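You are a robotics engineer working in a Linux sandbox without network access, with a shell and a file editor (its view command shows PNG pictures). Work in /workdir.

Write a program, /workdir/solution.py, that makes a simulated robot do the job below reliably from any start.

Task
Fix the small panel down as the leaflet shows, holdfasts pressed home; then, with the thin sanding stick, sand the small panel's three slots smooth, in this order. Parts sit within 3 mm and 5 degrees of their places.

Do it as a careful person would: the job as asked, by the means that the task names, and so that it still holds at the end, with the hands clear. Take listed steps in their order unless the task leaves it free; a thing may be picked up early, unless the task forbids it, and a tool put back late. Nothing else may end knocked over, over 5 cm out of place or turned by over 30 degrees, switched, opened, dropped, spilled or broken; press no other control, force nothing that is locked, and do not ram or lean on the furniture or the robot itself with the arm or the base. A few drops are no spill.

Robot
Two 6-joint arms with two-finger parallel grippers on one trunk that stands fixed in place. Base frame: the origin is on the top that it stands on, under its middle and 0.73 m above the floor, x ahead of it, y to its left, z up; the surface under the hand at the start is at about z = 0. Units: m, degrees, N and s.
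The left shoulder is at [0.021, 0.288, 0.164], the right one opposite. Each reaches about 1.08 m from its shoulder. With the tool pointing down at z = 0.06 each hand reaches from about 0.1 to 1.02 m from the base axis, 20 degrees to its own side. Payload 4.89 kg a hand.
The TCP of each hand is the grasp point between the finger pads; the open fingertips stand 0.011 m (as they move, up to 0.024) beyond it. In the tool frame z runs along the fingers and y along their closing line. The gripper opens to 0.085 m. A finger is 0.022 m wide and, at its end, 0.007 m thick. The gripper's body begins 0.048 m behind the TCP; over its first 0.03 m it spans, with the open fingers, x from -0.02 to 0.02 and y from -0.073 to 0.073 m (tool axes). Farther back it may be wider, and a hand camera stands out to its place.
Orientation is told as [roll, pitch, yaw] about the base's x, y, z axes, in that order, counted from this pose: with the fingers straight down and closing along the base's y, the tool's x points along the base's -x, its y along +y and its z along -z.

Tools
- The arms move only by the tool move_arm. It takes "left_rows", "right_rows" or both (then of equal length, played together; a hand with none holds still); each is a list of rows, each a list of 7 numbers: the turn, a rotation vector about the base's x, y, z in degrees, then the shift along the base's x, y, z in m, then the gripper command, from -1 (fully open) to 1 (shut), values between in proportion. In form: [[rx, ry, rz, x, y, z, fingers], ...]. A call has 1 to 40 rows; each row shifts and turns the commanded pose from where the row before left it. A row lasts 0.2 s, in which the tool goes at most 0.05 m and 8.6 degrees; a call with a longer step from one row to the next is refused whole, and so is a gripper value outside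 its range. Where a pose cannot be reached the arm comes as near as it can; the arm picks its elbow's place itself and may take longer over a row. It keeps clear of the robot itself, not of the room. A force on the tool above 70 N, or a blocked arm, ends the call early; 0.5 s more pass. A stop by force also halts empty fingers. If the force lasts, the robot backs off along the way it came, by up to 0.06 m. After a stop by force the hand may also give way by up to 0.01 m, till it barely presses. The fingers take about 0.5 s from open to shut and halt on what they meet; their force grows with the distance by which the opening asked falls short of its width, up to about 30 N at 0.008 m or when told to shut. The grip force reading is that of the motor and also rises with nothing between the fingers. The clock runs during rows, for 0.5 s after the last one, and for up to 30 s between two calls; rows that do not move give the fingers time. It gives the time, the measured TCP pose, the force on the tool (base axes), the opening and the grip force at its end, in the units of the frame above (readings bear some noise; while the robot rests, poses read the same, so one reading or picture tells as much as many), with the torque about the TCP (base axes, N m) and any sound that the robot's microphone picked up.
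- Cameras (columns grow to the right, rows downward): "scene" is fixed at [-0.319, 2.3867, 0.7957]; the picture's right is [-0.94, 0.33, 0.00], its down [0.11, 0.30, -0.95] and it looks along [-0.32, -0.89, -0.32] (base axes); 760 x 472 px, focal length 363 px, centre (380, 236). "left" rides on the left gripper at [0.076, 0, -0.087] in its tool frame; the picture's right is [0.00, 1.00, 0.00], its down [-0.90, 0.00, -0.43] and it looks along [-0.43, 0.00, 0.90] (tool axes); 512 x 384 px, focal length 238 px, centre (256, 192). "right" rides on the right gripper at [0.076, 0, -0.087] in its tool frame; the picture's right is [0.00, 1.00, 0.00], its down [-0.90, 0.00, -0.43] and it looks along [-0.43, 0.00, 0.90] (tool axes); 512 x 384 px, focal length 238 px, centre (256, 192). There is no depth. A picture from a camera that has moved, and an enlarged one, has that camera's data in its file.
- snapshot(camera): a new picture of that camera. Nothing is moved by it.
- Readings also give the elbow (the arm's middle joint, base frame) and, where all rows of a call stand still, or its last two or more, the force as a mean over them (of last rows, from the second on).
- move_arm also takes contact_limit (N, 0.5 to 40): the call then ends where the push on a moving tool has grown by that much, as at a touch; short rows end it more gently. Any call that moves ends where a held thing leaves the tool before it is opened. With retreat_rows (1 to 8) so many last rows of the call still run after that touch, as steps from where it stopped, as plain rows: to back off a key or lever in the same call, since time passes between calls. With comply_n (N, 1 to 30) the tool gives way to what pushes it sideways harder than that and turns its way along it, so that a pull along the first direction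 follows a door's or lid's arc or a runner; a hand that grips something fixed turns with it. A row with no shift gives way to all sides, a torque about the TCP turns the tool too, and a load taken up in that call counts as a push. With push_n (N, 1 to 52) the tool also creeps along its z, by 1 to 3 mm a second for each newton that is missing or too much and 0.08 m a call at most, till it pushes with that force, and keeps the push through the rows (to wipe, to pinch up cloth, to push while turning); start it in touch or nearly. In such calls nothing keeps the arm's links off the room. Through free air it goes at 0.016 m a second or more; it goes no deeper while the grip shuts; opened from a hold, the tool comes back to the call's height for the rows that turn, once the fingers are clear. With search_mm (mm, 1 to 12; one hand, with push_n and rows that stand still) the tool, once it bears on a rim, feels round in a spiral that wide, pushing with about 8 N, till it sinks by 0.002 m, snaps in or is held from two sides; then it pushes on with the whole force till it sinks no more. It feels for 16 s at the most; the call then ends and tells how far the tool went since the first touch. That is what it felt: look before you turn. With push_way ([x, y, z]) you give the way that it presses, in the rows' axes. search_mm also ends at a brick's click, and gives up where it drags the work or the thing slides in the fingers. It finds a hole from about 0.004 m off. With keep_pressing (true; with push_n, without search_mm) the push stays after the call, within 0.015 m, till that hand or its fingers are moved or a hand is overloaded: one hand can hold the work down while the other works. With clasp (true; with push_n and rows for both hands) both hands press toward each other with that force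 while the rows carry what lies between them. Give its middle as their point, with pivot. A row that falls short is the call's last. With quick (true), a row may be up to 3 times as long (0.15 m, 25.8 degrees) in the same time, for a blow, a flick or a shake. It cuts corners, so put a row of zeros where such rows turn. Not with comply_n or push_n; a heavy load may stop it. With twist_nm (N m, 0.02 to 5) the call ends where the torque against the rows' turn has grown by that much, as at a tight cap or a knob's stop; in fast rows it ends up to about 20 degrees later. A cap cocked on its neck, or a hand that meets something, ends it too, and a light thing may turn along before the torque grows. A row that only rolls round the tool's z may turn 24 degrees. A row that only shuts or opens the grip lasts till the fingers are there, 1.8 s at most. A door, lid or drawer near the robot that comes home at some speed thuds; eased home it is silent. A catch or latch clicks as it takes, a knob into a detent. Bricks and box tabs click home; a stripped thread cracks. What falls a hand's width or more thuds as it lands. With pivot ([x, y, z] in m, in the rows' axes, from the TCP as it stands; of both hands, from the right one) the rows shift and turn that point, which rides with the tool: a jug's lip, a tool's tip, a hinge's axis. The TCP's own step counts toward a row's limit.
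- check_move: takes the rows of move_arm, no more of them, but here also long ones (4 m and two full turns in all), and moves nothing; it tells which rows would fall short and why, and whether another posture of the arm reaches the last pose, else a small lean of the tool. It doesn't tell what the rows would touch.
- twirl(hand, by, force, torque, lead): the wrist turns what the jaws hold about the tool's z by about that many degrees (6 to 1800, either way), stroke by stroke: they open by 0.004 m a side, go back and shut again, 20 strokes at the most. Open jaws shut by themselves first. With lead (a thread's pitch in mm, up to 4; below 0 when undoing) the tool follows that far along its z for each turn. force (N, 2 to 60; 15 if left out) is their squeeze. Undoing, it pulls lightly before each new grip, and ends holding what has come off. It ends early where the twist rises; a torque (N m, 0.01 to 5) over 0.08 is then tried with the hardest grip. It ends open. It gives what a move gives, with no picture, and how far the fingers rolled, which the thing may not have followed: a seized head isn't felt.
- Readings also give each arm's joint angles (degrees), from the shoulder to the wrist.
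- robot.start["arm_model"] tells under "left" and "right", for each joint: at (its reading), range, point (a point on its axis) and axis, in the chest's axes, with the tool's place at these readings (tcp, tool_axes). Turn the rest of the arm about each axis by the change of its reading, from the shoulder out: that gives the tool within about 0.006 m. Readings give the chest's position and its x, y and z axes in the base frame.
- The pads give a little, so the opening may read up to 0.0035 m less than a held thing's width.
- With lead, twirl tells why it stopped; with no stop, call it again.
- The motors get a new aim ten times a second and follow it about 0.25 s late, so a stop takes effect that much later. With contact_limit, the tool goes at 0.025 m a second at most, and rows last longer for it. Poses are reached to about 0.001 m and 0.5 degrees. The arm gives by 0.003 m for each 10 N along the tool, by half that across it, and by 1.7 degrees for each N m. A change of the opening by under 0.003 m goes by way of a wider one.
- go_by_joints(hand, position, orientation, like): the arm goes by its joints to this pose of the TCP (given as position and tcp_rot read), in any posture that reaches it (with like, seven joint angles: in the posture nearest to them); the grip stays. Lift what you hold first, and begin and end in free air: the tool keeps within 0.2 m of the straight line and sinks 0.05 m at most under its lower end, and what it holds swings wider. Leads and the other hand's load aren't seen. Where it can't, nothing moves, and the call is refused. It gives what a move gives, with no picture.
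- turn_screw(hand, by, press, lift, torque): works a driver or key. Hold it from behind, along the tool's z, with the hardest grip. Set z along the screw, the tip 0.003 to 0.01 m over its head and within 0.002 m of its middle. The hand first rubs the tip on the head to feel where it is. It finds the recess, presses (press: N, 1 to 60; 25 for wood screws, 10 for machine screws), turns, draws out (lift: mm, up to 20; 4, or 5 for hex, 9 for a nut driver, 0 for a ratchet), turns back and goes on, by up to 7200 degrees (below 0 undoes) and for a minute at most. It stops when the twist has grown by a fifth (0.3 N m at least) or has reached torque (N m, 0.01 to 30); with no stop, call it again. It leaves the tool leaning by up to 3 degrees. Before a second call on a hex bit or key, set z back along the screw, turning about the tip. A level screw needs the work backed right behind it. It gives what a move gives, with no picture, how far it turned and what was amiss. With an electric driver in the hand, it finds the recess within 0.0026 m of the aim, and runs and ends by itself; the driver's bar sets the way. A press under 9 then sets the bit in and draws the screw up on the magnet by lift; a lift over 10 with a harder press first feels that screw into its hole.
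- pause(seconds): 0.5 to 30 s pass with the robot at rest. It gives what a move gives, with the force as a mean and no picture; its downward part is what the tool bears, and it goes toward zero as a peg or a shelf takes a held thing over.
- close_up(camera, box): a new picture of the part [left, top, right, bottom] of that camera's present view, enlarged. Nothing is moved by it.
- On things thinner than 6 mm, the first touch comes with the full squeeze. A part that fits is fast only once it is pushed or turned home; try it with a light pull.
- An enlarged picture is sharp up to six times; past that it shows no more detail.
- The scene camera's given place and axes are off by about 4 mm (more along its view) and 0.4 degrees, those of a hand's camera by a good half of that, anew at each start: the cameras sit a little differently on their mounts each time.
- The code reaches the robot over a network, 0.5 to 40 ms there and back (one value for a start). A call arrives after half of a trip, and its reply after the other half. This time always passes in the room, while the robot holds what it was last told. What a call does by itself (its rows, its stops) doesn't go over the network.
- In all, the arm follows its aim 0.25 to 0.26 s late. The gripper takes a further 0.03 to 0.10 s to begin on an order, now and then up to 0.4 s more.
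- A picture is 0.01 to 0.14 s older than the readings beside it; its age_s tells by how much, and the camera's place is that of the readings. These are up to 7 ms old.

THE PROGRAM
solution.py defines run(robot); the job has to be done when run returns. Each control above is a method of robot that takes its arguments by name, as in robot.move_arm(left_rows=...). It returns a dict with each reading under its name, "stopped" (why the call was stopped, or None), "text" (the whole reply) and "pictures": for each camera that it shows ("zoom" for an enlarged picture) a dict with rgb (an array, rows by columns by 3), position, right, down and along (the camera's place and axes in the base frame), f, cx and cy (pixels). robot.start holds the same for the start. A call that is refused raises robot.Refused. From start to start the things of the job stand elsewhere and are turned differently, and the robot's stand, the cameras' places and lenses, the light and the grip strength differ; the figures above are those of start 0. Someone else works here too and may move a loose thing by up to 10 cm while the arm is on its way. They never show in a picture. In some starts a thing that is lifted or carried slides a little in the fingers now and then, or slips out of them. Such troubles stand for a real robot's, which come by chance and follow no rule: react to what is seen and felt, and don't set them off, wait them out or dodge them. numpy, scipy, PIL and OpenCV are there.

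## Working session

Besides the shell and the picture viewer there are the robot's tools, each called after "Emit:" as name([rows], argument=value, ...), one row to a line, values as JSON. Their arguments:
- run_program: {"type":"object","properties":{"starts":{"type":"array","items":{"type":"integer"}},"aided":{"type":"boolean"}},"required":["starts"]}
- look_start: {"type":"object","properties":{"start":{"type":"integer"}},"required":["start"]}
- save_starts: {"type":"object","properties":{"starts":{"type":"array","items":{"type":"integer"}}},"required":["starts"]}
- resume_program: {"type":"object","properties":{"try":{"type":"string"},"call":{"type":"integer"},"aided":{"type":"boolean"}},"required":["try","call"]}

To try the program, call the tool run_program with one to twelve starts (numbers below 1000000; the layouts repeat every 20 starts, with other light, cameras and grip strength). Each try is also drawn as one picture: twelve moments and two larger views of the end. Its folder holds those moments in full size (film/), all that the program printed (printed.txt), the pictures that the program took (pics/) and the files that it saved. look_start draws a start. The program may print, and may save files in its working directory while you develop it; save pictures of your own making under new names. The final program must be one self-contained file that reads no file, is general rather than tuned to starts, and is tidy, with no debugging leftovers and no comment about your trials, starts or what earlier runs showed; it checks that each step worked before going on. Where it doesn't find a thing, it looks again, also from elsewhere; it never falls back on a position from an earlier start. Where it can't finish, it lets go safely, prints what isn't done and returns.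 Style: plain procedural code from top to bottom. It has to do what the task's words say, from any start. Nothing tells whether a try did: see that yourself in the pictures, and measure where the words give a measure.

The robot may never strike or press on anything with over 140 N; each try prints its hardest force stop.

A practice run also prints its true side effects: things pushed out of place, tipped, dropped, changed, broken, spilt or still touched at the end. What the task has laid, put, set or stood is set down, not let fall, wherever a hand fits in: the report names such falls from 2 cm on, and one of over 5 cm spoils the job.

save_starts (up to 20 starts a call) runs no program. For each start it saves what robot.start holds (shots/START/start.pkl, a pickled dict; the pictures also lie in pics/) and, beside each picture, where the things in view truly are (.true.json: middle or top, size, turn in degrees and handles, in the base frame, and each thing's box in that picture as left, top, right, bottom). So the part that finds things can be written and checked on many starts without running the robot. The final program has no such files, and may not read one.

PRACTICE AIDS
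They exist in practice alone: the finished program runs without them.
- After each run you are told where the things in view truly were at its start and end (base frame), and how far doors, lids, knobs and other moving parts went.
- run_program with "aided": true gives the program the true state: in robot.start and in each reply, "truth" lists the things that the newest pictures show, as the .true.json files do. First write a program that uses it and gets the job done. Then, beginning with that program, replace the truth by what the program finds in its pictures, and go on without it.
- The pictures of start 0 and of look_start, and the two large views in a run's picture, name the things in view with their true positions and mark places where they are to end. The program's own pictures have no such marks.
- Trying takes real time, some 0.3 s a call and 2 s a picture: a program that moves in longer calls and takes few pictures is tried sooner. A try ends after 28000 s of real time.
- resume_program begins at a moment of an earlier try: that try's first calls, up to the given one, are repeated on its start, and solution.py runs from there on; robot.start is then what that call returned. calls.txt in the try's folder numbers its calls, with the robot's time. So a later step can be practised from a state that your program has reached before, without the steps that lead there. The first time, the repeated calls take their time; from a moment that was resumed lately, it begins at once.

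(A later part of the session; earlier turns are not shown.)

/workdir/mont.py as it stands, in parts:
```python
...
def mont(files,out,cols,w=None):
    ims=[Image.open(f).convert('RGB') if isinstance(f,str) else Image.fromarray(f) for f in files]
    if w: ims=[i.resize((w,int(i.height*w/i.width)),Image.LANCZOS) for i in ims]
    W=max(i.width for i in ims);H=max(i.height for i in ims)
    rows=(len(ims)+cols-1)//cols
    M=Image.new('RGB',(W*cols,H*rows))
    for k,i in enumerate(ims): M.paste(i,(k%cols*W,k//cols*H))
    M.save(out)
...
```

View /workdir/v/a.png

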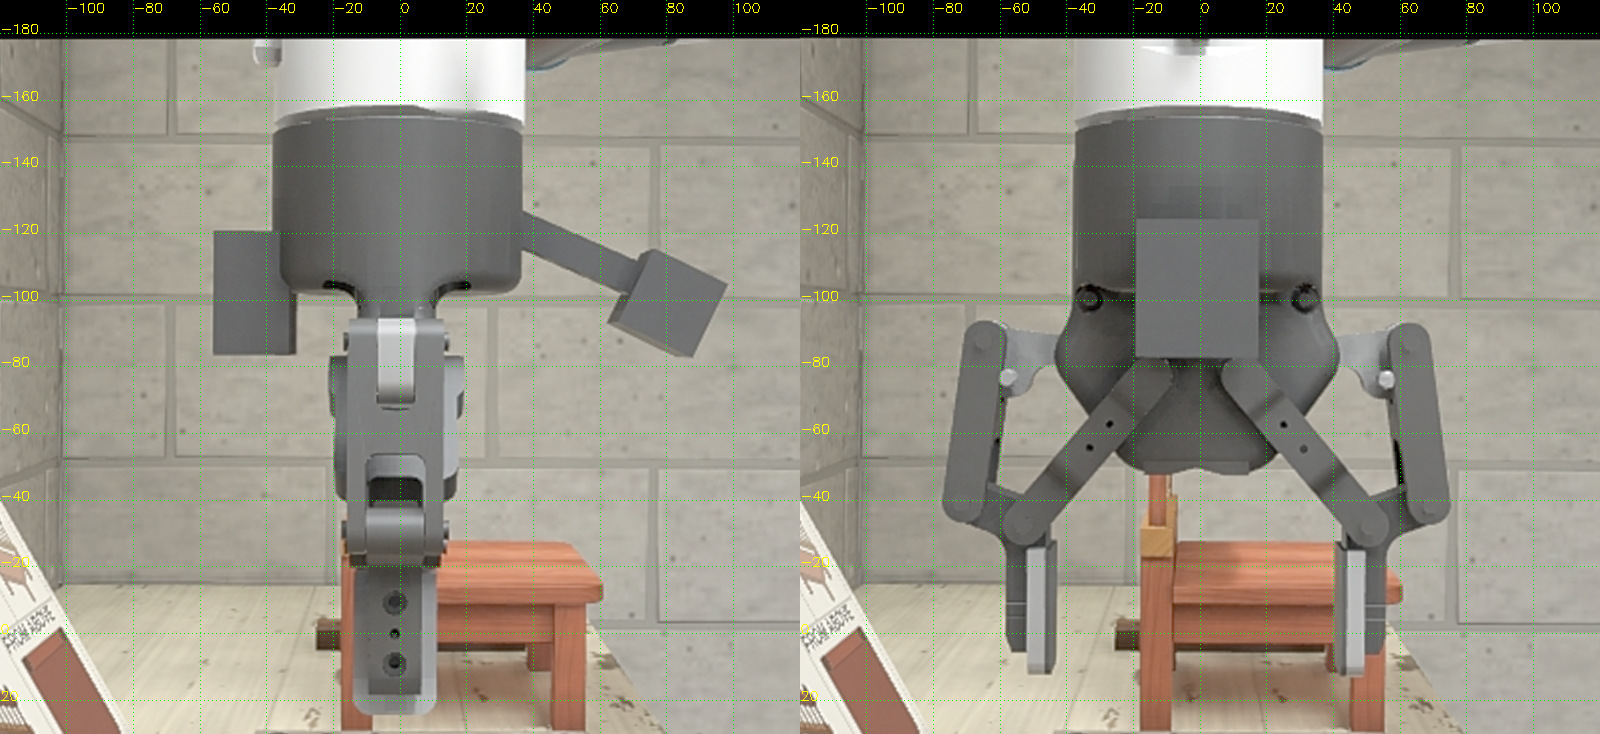

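View /workdir/v/b.png

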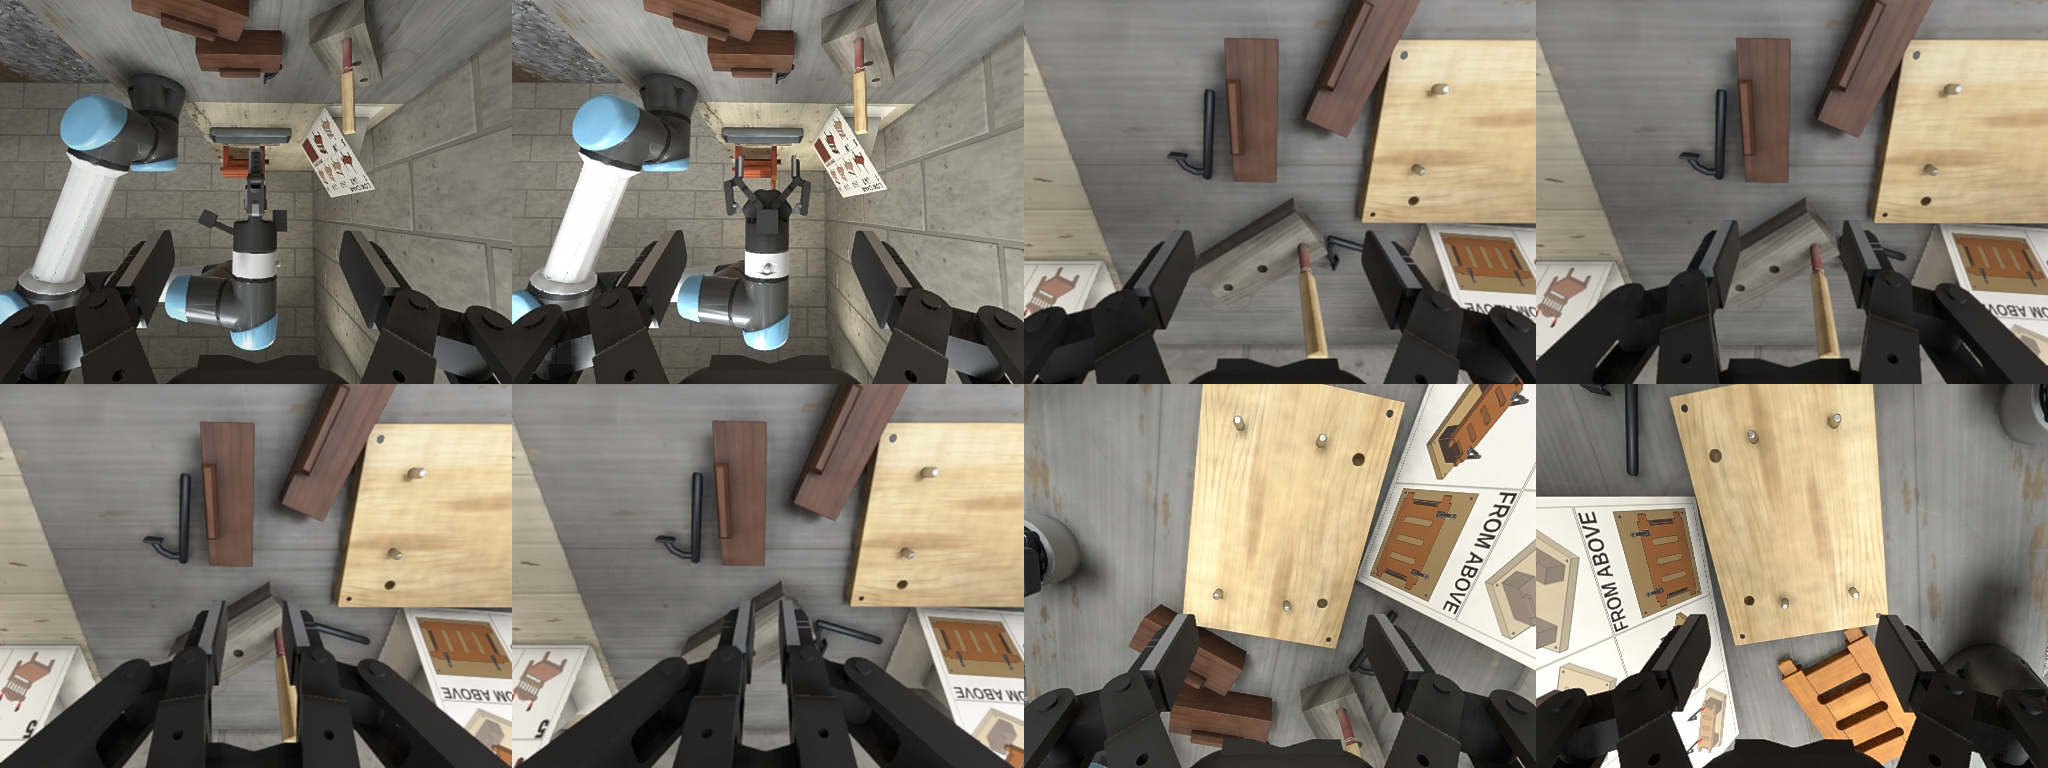

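```bash
cd /workdir; mkdir -p src
cat > src/1_shapes.py <<'E'
"""Fix the small panel down on the base board as the leaflet shows, then sand its three slots.

Poses are 4 x 4 matrices in the base frame; lengths are in metres, angles in degrees.
"""
import itertools

import cv2
import numpy as np
from scipy.ndimage import gaussian_filter1d
from scipy.optimize import least_squares
from scipy.spatial import ConvexHull
from scipy.spatial.transform import Rotation

HANDS = ("left", "right")
SIDE = {"left": 1, "right": -1}
OTHER = {"left": "right", "right": "left"}
S = {}  # what the program knows: robot, newest readings, camera mounts, things, loads


# ---------------------------------------------------------------- poses

def shift(x=0.0, y=0.0, z=0.0):
    pose = np.eye(4)
    pose[:3, 3] = x, y, z
    return pose


def turn(x=0.0, y=0.0, z=0.0):
    """Pose for a rotation vector in degrees."""
    pose = np.eye(4)
    pose[:3, :3] = Rotation.from_rotvec([x, y, z], degrees=True).as_matrix()
    return pose


def inverse(pose):
    return np.linalg.inv(pose)


def apply(pose, points):
    return np.asarray(points, float) @ pose[:3, :3].T + pose[:3, 3]


def unit(vector):
    return np.asarray(vector, float) / np.linalg.norm(vector)


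def heading(pose):
    return np.degrees(np.arctan2(pose[1, 0], pose[0, 0]))


def difference(a, b):
    """Rotation vector and shift, in base axes, that lead from pose a to pose b."""
    return Rotation.from_matrix(b[:3, :3] @ a[:3, :3].T).as_rotvec(degrees=True), b[:3, 3] - a[:3, 3]


def apart(a, b):
    """Distance and angle between two poses."""
    angle, way = difference(a, b)
    return np.linalg.norm(way), np.linalg.norm(angle)


DOWN = turn(y=180)  # fingers straight down, closing along y


# ---------------------------------------------------------------- shapes, as lists of convex parts

def box(xs, ys, zs):
    return np.array(list(itertools.product(xs, ys, zs)), float)


def rod(start, end, radius, end_radius=None):
    start, end = np.array(start, float), np.array(end, float)
    along = unit(end - start)
    across = unit(np.cross(along, [0, 1, 0]))
    angles = np.arange(16)[:, None] * np.pi / 8
    ring = np.cos(angles) * across + np.sin(angles) * np.cross(along, across)
    return np.vstack([start + radius * ring, end + (end_radius or radius) * ring])


# The board's frame lies in its top, x pointing away from the robot. Blocks and panel have their
# origin in the middle of their underside; a holdfast and the stick at their lower tip.
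BOARD_HEIGHT, BLOCK_HEIGHT, PANEL_HEIGHT, STAND_HEIGHT = 0.025, 0.05, 0.02, 0.05
PINS = [(x, y) for x in (-0.07, 0.03) for y in (-0.11, 0.11)]
SCREWS = [(x, y) for x in (-0.106, 0.106) for y in (-0.156, 0.156)]
HOLES = [(0.0815, -0.0995), (0.0815, 0.0995)]
WORK_X = -0.02
SLOTS, SLOT_HALF_WIDTH, SLOT_HALF_LENGTH = (-0.066, 0.0, 0.066), 0.011, 0.0425
SHANK_LENGTH, SHANK_RADIUS, PAD_HEIGHT = 0.123, 0.0065, 0.092
STICK_LENGTH, PAPER_LENGTH, PAPER_RADIUS = 0.2, 0.09, 0.0075
STAND_HOLES = [(-0.075, 0.0125), (0.0, 0.0125), (0.075, 0.0125)]

PARTS = {
    "board": [box((-0.12, 0.12), (-0.17, 0.17), (-BOARD_HEIGHT, 0))]
             + [rod((x, y, 0), (x, y, 0.02), 0.006) for x, y in PINS],
    "block": [box((-0.08, 0.08), (-0.028, 0.028), (0, BLOCK_HEIGHT)),
              np.vstack([box((-0.042, 0.042), (0.012, 0.028), (BLOCK_HEIGHT, 0.059)),
                         box((-0.039, 0.039), (0.0155, 0.0245), (0.064,))])],
    "panel": [box((s * 0.0425, s * 0.0805), (-0.135, 0.135), (0, PANEL_HEIGHT)) for s in (-1, 1)]
             + [box((s * 0.0495, s * 0.0735), (-0.159, 0.159), (0.005, 0.015)) for s in (-1, 1)]
             + [box((-0.0425, 0.0425), (y - 0.022, y + 0.022), (0, PANEL_HEIGHT))
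                for y in (-0.099, -0.033, 0.033, 0.099)],
    "holdfast": [np.vstack([rod((0, 0, 0), (0, 0, 0.004), 0.0045, SHANK_RADIUS),
                            rod((0, 0, 0.12), (0, 0, SHANK_LENGTH), SHANK_RADIUS, 0.0045)]),
                 rod((0, 0, 0.1135), (-0.016, 0, 0.115), 0.005),
                 rod((-0.016, 0, 0.115), (-0.031, 0, 0.1095), 0.005),
                 rod((-0.031, 0, 0.1095), (-0.04, 0, 0.098), 0.005),
                 box((-0.053, -0.029), (-0.01, 0.01), (PAD_HEIGHT, PAD_HEIGHT + 0.005))],
    "stick": [box((-0.009, 0.009), (-0.0075, 0.0075), (PAPER_LENGTH, STICK_LENGTH)),
              rod((0, 0, 0), (0, 0, PAPER_LENGTH), PAPER_RADIUS)],
    "stand": [box((-0.1, 0.1), (-0.045, 0.045), (0, STAND_HEIGHT))],
    "leaflet": [np.vstack([box((-0.0965, 0.0965), (-0.21, 0.21), (0,)), box((0.0965,), (-0.21, 0.21), (0.265,))])],
}
FACES = {kind: [np.unique(ConvexHull(part).equations.round(6), axis=0) for part in parts]
         for kind, parts in PARTS.items()}


def kind_of(name):
    return name.split()[0]


def depth_outside(kind, points):
    """How far points, in a thing's own frame, lie outside it."""
    return np.min([(points @ faces[:, :3].T + faces[:, 3]).max(-1) for faces in FACES[kind]], axis=0)


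def skin(kind):
    """Points spread over a thing's surface."""
    corners = np.vstack(PARTS[kind])
    axes = [np.linspace(a, b, int((b - a) / 0.012) + 2) for a, b in zip(corners.min(0), corners.max(0))]
    grid = box(*axes)
    shanks = [np.linspace(part[:16].mean(0), part[-16:].mean(0), 12) for part in PARTS[kind] if len(part) >= 32]
    return np.vstack([corners, grid[abs(depth_outside(kind, grid)) < 0.002]] + shanks)


SKIN = {kind: skin(kind) for kind in ("block", "panel", "holdfast", "stick")}
E
cat > src/2_arm.py <<'E'


# ---------------------------------------------------------------- the robot's own shape

OPEN = 0.085
WALL_X = 0.745
CAMERA_AT = np.array([0.076, 0.0, -0.087])


def fingertip(width):
    """How far the fingertips stand beyond the TCP at this opening."""
    return np.sqrt(0.0575 ** 2 - (width / 2 - 0.0055) ** 2) - 0.033


def chain(start, end, radius, count):
    return np.column_stack([np.linspace(start, end, count), np.full(count, radius)])


def gripper_balls(width):
    """Balls (x, y, z, radius) that fill the gripper, in the tool frame."""
    tip, half = fingertip(width), width / 2
    balls = [chain((0, 0, -0.115), (0, 0, -0.19), 0.04, 4), chain((0, -0.015, -0.071), (0, 0.015, -0.071), 0.023, 3),
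             [[-0.042, 0, -0.102, 0.025], [0.081, 0, -0.098, 0.021], [0.052, 0, -0.115, 0.012]]]
    for s in (-1, 1):
        pad = s * (half + 0.004)
        balls += [chain((x, pad, tip - 0.004), (x, pad, tip - 0.034), 0.004, 6) for x in (-0.007, 0, 0.007)]
        balls += [chain((0, s * (half + 0.007), tip - 0.012), (0, s * (half + 0.007), tip - 0.034), 0.007, 3),
                  chain((0, s * (half + 0.016), tip - 0.05), (0, s * 0.056, -0.082), 0.017, 4),
                  chain((0, s * (half + 0.008), tip - 0.055), (0, s * 0.013, -0.078), 0.018, 3)]
    return np.vstack(balls)


def arm_plane(hand, position, along):
    """Wrist centre, the arm's forward and inward directions and the axis of its second wrist joint."""
    wrist = position - 0.242 * along
    out = (wrist - S["shoulder"][hand])[:2]
    bearing = np.arctan2(out[1], out[0]) + SIDE[hand] * np.arcsin(0.134 / max(np.linalg.norm(out), 0.135))
    forward = np.array([np.cos(bearing), np.sin(bearing), 0])
    inward = SIDE[hand] * np.array([np.sin(bearing), -np.cos(bearing), 0])
    return wrist, forward, inward, SIDE[hand] * unit(np.cross(inward, along))


def wrist_roll(hand, pose):
    """The last joint's angle at this tool pose."""
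    axis = arm_plane(hand, pose[:3, 3], pose[:3, 2])[3]
    return SIDE[hand] * np.degrees(np.arctan2(-axis @ pose[:3, 1], -axis @ pose[:3, 0]))


def pose_with_roll(hand, position, along, roll):
    axis = arm_plane(hand, position, along)[3]
    pose = shift(*position)
    pose[:3, :3] = np.column_stack([-axis, np.cross(axis, along), along])
    return pose @ turn(z=-SIDE[hand] * roll)


def arm_balls(hand, pose, width):
    """Balls that fill the hand and forearm, balls that fill the rest, and whether the joints allow the pose."""
    along, shoulder = pose[:3, 2], S["shoulder"][hand]
    wrist, forward, inward, axis = arm_plane(hand, pose[:3, 3], along)
    second = wrist - 0.1 * axis
    first = second - 0.127 * inward
    out, up = (first - shoulder) @ forward, first[2] - shoulder[2]
    bend = np.arccos(np.clip((out ** 2 + up ** 2 - 0.425 ** 2 - 0.392 ** 2) / (2 * 0.425 * 0.392), -1, 1))
    lean = np.arctan2(out, up) - np.arctan2(0.392 * np.sin(bend), 0.425 + 0.392 * np.cos(bend))
    elbow = shoulder + 0.425 * (np.sin(lean) * forward + [0, 0, np.cos(lean)])
    nod = np.degrees(lean + bend + np.arctan2(axis[2], axis @ forward))
    allowed = (15 < np.degrees(bend) < 158 and -60 < nod < 265 and abs(along @ inward) < 0.94
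               and abs(wrist_roll(hand, pose)) < 171 and np.linalg.norm((wrist - shoulder)[:2]) > 0.17)
    gripper = gripper_balls(width)
    gripper[:, :3] = apply(pose, gripper[:, :3])
    outer = np.vstack([gripper, chain(wrist + 0.03 * along, wrist - 0.03 * along, 0.044, 3),
                       chain(second - 0.025 * axis, wrist, 0.043, 5), chain(first - 0.02 * inward, second, 0.044, 6),
                       chain(first, elbow, 0.042, 12)])
    inner = np.vstack([chain(shoulder * [1, 1, 0], shoulder, 0.07, 4),
                       chain(shoulder, shoulder + 0.16 * inward, 0.064, 5),
                       chain(shoulder + 0.138 * inward, elbow + 0.138 * inward, 0.052, 11),
                       chain(elbow, elbow + 0.16 * inward, 0.06, 5)])
    return outer, inner, allowed


MAST = chain((0, 0, 0), (-0.04, 0, 0.9), 0.05, 20)


def gap(balls, others):
    return (np.linalg.norm(balls[:, None, :3] - others[:, :3], axis=2) - balls[:, 3:] - others[:, 3]).min()


def room_around(balls, ignore):
    """The least distance from these balls to the things on the bench and to the wall."""
    room = WALL_X - (balls[:, 0] + balls[:, 3]).max()
    for name, pose in S["things"].items():
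        near = balls[np.linalg.norm(balls[:, :3] - pose[:3, 3], axis=1) < 0.45]
        if name not in ignore and len(near):
            room = min(room, (depth_outside(kind_of(name), apply(inverse(pose), near[:, :3])) - near[:, 3]).min())
    return room


def robot_balls(hand):
    return np.vstack(arm_balls(hand, tool_pose(hand), S["now"][hand + "_grip_width"])[:2])


def clearance(hand, pose, width, ignore=(), load=None, other=None):
    """The least distance that an arm and its load (kind, pose in the hand) would keep from everything."""
    outer, inner, allowed = arm_balls(hand, pose, width)
    if not allowed:
        return -1.0
    other = robot_balls(OTHER[hand]) if other is None else other
    bulky = outer[outer[:, 3] > 0.01]
    room = min(room_around(outer, ignore), (bulky[:, 2] - bulky[:, 3]).min(), gap(bulky[:-6], inner) - 0.01,
               gap(bulky, MAST), gap(np.vstack([bulky, inner]), other) - 0.015)
    if load:
        points = apply(pose @ load[1], SKIN[load[0]])
        points = np.column_stack([points, np.zeros(len(points))])
        room = min(room, room_around(points, ignore), gap(points[::4], np.vstack([inner, MAST, other[other[:, 3] > 0.01]])))
    return room


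# ---------------------------------------------------------------- moving

def call(control, **arguments):
    reply = getattr(S["robot"], control)(**arguments)
    if "left_position" in reply:
        S["now"] = reply
    return reply


def tool_pose(hand):
    pose = shift(*S["now"][hand + "_position"])
    pose[:3, :3] = Rotation.from_euler("xyz", S["now"][hand + "_tcp_rot"], degrees=True).as_matrix()
    return pose @ DOWN


def force(hand):
    return np.array(S["now"][hand + "_contact_force"])


def rows_through(hand, start, poses):
    fingers = 1 - S["opening"][hand] / (OPEN / 2)
    return [[*map(float, np.concatenate(difference(a, b))), fingers] for a, b in zip([start] + poses, poses)]


def play(hand, poses, rest=0, **options):
    """Takes the tool through these poses, one row each, then rests for some rows."""
    rows = rows_through(hand, tool_pose(hand), poses + poses[-1:] * rest)
    for first in range(0, len(rows), 40):
        reply = call("move_arm", **{hand + "_rows": rows[first:first + 40]}, **options)
        if reply["stopped"]:
            break
    return reply


def line(start, goal, step=0.02):
    """Poses along the straight way from start to goal."""
    angle, way = difference(start, goal)
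    count = int(max(np.linalg.norm(way) / step, np.linalg.norm(angle) / 5)) + 1
    return [shift(*(start[:3, 3] + way * t)) @ turn(*(angle * t)) @ shift(*-start[:3, 3]) @ start
            for t in np.arange(1, count + 1) / count]


def sweep(hand, start, goal):
    """Poses along the straight way from start to goal, with the wrist turning within its range."""
    rolls = wrist_roll(hand, start), wrist_roll(hand, goal)
    for count in range(1, 200):
        poses = [pose_with_roll(hand, (1 - t) * start[:3, 3] + t * goal[:3, 3],
                                unit((1 - t) * start[:3, 2] + t * goal[:3, 2]), (1 - t) * rolls[0] + t * rolls[1])
                 for t in np.arange(1, count + 1) / count]
        if all(np.less(apart(a, b), (0.035, 7.5)).all() for a, b in zip([start] + poses, poses)):
            return poses
    return None


def set_opening(hand, width):
    S["opening"][hand] = width
    play(hand, [tool_pose(hand)], rest=3)
    return S["now"][hand + "_grip_width"]


def settle(hand, goal, tolerance=0.0003):
    """A short straight move, corrected until the readings agree with the goal."""
    for _ in range(4):
        reply = play(hand, line(tool_pose(hand), goal), rest=2)
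        if reply["stopped"] or np.less(apart(tool_pose(hand), goal), (tolerance, 0.25)).all():
            break
    return reply
E
cat > build.sh <<'E'
#!/bin/bash
# usage: build.sh [dev tail files...]
cd /workdir; cat src/*.py > core.py; cat core.py "$@" > solution.py; python3 -c "import solution"
E
chmod +x build.sh; mkdir -p dev; cat > dev/rec.py <<'E'


import pickle as _pk, time as _time, traceback as _tb
class _Rec:
    def __init__(s, robot):
        s.r = robot; s.start = robot.start; s.Refused = robot.Refused; s.f = open('log.pkl', 'wb'); s.n = 0
        s.put('start', {}, robot.start)
    def put(s, name, a, r):
        r = dict(r) if isinstance(r, dict) else r
        if isinstance(r, dict) and r.get('pictures'):
            r['pictures'] = {k: dict(v, rgb=cv2.imencode('.png', v['rgb'])[1]) for k, v in r['pictures'].items()}
        _pk.dump((name, a, r), s.f); s.f.flush()
    def __getattr__(s, name):
        def f(**a):
            s.n += 1
            try: r = getattr(s.r, name)(**a)
            except s.r.Refused as e:
                s.put(name, a, 'REFUSED ' + str(e)); raise
            s.put(name, a, r); return r
        return f
_logf = []
def log(*a):
    if not _logf: _logf.append(open('dev.txt', 'w'))
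    np.set_printoptions(precision=4, suppress=True, linewidth=200)
    print('[%s]' % getattr(S.get('robot'), 'n', ''), *a, file=_logf[0], flush=True)
_run = run
def run(robot):
    try: _run(_Rec(robot))
    except Exception:
        log(_tb.format_exc()); print('CRASH', _tb.format_exc()[-300:])
E
cat > dev/t1.py <<'E'

def run(robot):
    S.update(robot=robot, now=robot.start, things={}, opening={h: OPEN for h in HANDS})
    S["shoulder"] = {h: np.add(robot.start["arm_model"][h]["point"][0], robot.start["chest position"]) for h in HANDS}
    def go(h, T):
        r = play(h, sweep(h, tool_pose(h), T), rest=2)
        log(h, apart(tool_pose(h), T), r['stopped'], r[h+'_joint angles'], wrist_roll(h, tool_pose(h)), clearance(h, tool_pose(h), OPEN))
    def view(x, y, z=0.5, yaw=0, pitch=11):
        return shift(x, y, z) @ turn(z=yaw) @ turn(y=pitch) @ DOWN @ shift(*-CAMERA_AT)
    for h in HANDS:
        T = tool_pose(h); go(h, shift(0,0,0.05) @ T)
    go('left', view(0.36, 0.42)); go('right', view(0.45, -0.45))
    call('snapshot', camera='left'); call('snapshot', camera='right')
    for h, x, y in [('right', 0.27, -0.27), ('right', 0.5, -0.17), ('right', 0.4, -0.45), ('left', 0.5, 0.08), ('left', 0.26, 0.0)]:
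        go(h, view(x, y)); call('snapshot', camera=h)
    for h in HANDS:
        for yaw, z in ((-75, 0.40), (0, 0.36), (75, 0.40)):
            go(h, view(0.33, 0.04, z, yaw)); call('close_up', camera=h, box=[96, 0, 416, 240])
        go(h, view(0.33, 0.04, 0.5)); go(h, view(0.36, 0.42 * SIDE[h]))
E
./build.sh dev/t1.py dev/rec.py
```

```text
(no output)
```

Emit:
run_program(starts=[0,1], aided=true)

```text
start 0: the program ran to its end; ended at 55 s after 32 calls; force stops 0; side effects: none; picture: runs/005_start0/film.png
truly, at the start (base frame, m): bearer block middle [0.234, -0.114, 0.032], turned -112.0 degrees; bearer block middle [0.297, -0.23, 0.032], turned -91.0 degrees; small panel middle [0.271, 0.441, 0.01], turned -68.0 degrees; holdfast middle [0.539, -0.067, 0.009], turned 161.0 degrees; holdfast middle [0.324, -0.32, 0.009], turned -99.0 degrees; thin sanding stick middle [0.482, -0.165, 0.108], turned -132.0 degrees; leaflet middle [0.576, 0.24, 0.133], turned -95.0 degrees; tool stand middle [0.515, -0.233, 0.025], turned -55.0 degrees; leaflet middle [0.644, -0.725, 0.133], turned -90.0 degrees
truly, at the end (base frame, m): bearer block middle [0.234, -0.114, 0.032], turned -112.0 degrees; bearer block middle [0.297, -0.23, 0.032], turned -91.0 degrees; small panel middle [0.271, 0.441, 0.01], turned -68.0 degrees; holdfast middle [0.539, -0.067, 0.009], turned 161.0 degrees; holdfast middle [0.324, -0.32, 0.009], turned -99.0 degrees; thin sanding stick middle [0.482, -0.165, 0.108], turned -132.0 degrees; leaflet middle [0.576, 0.24, 0.133], turned -95.0 degrees; tool stand middle [0.515, -0.233, 0.025], turned -55.0 degrees

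start 1: the program ran to its end; ended at 54 s after 32 calls; force stops 0; side effects: none; picture: runs/005_start1/film.png
truly, at the start (base frame, m): bearer block middle [0.241, -0.136, 0.032], turned 98.0 degrees; bearer block middle [0.281, -0.227, 0.032], turned -93.0 degrees; small panel middle [0.283, 0.454, 0.01], turned 125.0 degrees; holdfast middle [0.496, 0.004, 0.009], turned -149.0 degrees; holdfast middle [0.312, -0.355, 0.009], turned 17.0 degrees; thin sanding stick middle [0.493, -0.142, 0.108], turned 82.0 degrees; tool stand middle [0.504, -0.218, 0.025], turned -72.0 degrees; leaflet middle [0.664, 0.137, 0.133], turned -90.0 degrees
truly, at the end (base frame, m): bearer block middle [0.241, -0.136, 0.032], turned 98.0 degrees; bearer block middle [0.281, -0.227, 0.032], turned -93.0 degrees; small panel middle [0.283, 0.454, 0.01], turned 125.0 degrees; holdfast middle [0.496, 0.004, 0.009], turned -149.0 degrees; holdfast middle [0.312, -0.355, 0.009], turned 17.0 degrees; thin sanding stick middle [0.493, -0.142, 0.108], turned 82.0 degrees; tool stand middle [0.504, -0.218, 0.025], turned -72.0 degrees
```

```bash
cd /workdir; cat runs/005_start0/dev.txt; cat > lg.py <<'E'
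import pickle,cv2,glob,numpy as np
def load(run):
    out=[]
    with open(run+'/log.pkl','rb') as f:
        while True:
            try: n,a,r=pickle.load(f)
            except (EOFError,pickle.UnpicklingError): break
            if isinstance(r,dict) and r.get('pictures'):
                for v in r['pictures'].values(): v['rgb']=cv2.imdecode(v['rgb'],-1)
            out.append((n,a,r))
    return out
def pics(log): return [(i,a['camera'],list(r['pictures'].values())[0]) for i,(n,a,r) in enumerate(log) if n in('snapshot','close_up') and isinstance(r,dict)]
E
python3 - <<'E'
from lg import *; from mont import mont
l=load('runs/005_start1'); mont([p['rgb'] for i,h,p in pics(l)][:12],'v/a.png',4)
print([ (k,v) for k,v in l[5][2].items() if k not in('pictures','truth','text')])
E
```

```text
[1] left (np.float64(0.00022360679774995434), np.float64(0.0)) None [16.3, 7.1, 0.0, 88.7, 95.8, 90.0, 16.3] 16.303271982573097 0.10185227000999957
[2] right (np.float64(0.0005477225575052071), np.float64(0.0)) None [-11.7, -4.9, 0.0, 100.6, 95.7, 90.0, -11.7] -11.66764188623546 0.1018522700099996
[3] left (np.float64(0.0009206109512040131), np.float64(0.2236067750451288)) None [-19.4, -13.8, 0.0, 92.1, 68.0, 93.6, -19.3] -19.262235553368125 0.1018522700099996
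[4] right (np.float64(0.0007833225563309767), np.float64(0.12721563444172876)) None [-19.2, -1.0, 0.0, 81.3, 69.8, 93.5, -18.9] -18.987403798058597 0.10185227000999962
[7] right (np.float64(0.0008329299483871812), np.float64(0.20583398747706114)) None [2.9, -21.6, 0.0, 97.1, 64.5, 89.6, 2.9] 2.924237899590943 0.10185227000999957
[9] right (np.float64(0.0011401473137186843), np.float64(0.29757593696883855)) None [11.6, 13.8, 0.0, 64.7, 67.8, 87.5, 11.3] 11.292017244871992 0.09039825807224133
[11] right (np.float64(0.0020173220923576838), np.float64(0.28284264067556664)) None [-21.1, -8.1, 0.0, 87.5, 69.1, 94.1, -21.0] -20.98707430273836 0.10185227000999954
[13] left (np.float64(0.0008113185911619748), np.float64(0.18393831586430506)) None [20.0, 20.5, 0.0, 55.7, 65.8, 86.2, 19.7] 19.711828584765 0.0907350131792134
[15] left (np.float64(0.0014072486291847122), np.float64(0.3338390595901901)) None [39.0, 1.8, 0.0, 78.9, 72.2, 82.9, 38.7] 38.80403564467316 0.10185227000999954
[17] left (np.float64(0.0008614001424335242), np.float64(0.38929577485167943)) None [44.6, 8.1, 0.0, 86.3, 84.8, 95.8, -30.2] -30.210324393955272 0.10185227000999954
[19] left (np.float64(0.0011176235116428128), np.float64(0.31622772989363634)) None [30.9, 4.2, 0.0, 96.8, 91.8, 84.5, 30.4] 30.418345854767065 0.10185227000999957
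[21] left (np.float64(0.0008995398227774298), np.float64(0.32577965374731005)) None [24.0, -14.3, 0.0, 110.3, 97.7, 78.8, 99.2] 99.26077064339881 0.10185227000999954
[23] left (np.float64(0.0014048098149150175), np.float64(0.25999628871371766)) None [30.9, 4.2, 0.0, 75.9, 70.6, 84.5, 30.2] 30.204050933077202 0.10185227000999951
[24] left (np.float64(0.001084385938581497), np.float64(0.1838451489394804)) None [-19.5, -13.9, 0.0, 92.3, 68.1, 93.5, -19.1] -19.066169989246852 0.1018522700099996
[25] right (np.float64(0.0015141383584865067), np.float64(0.3838076539132483)) None [33.7, -5.5, 0.0, 103.8, 101.5, 79.6, 109.2] 109.15777206282941 0.10185227000999951
[27] right (np.float64(0.001565328789410785), np.float64(0.3140108495831967)) None [37.9, 12.7, 0.0, 86.9, 90.9, 83.4, 37.6] 37.655821942252075 0.10185227000999951
[29] right (np.float64(0.0003129557817324205), np.float64(0.10000000000000019)) None [49.9, 17.7, 0.0, 74.3, 82.1, 94.7, -24.7] -24.698701376883587 0.10185227000999962
[31] right (np.float64(0.0014173347738561989), np.float64(0.40596025968800614)) None [37.7, 12.4, 0.0, 66.7, 70.6, 83.1, 37.1] 37.08181576393244 0.1018522700099996
[32] right (np.float64(0.001061677566099388), np.float64(0.4983427406098715)) None [-19.3, -13.6, 0.0, 92.1, 67.8, 93.7, -19.2] -19.21685719673655 0.10185227000999957
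[('stopped', None), ('taken', '')]
```

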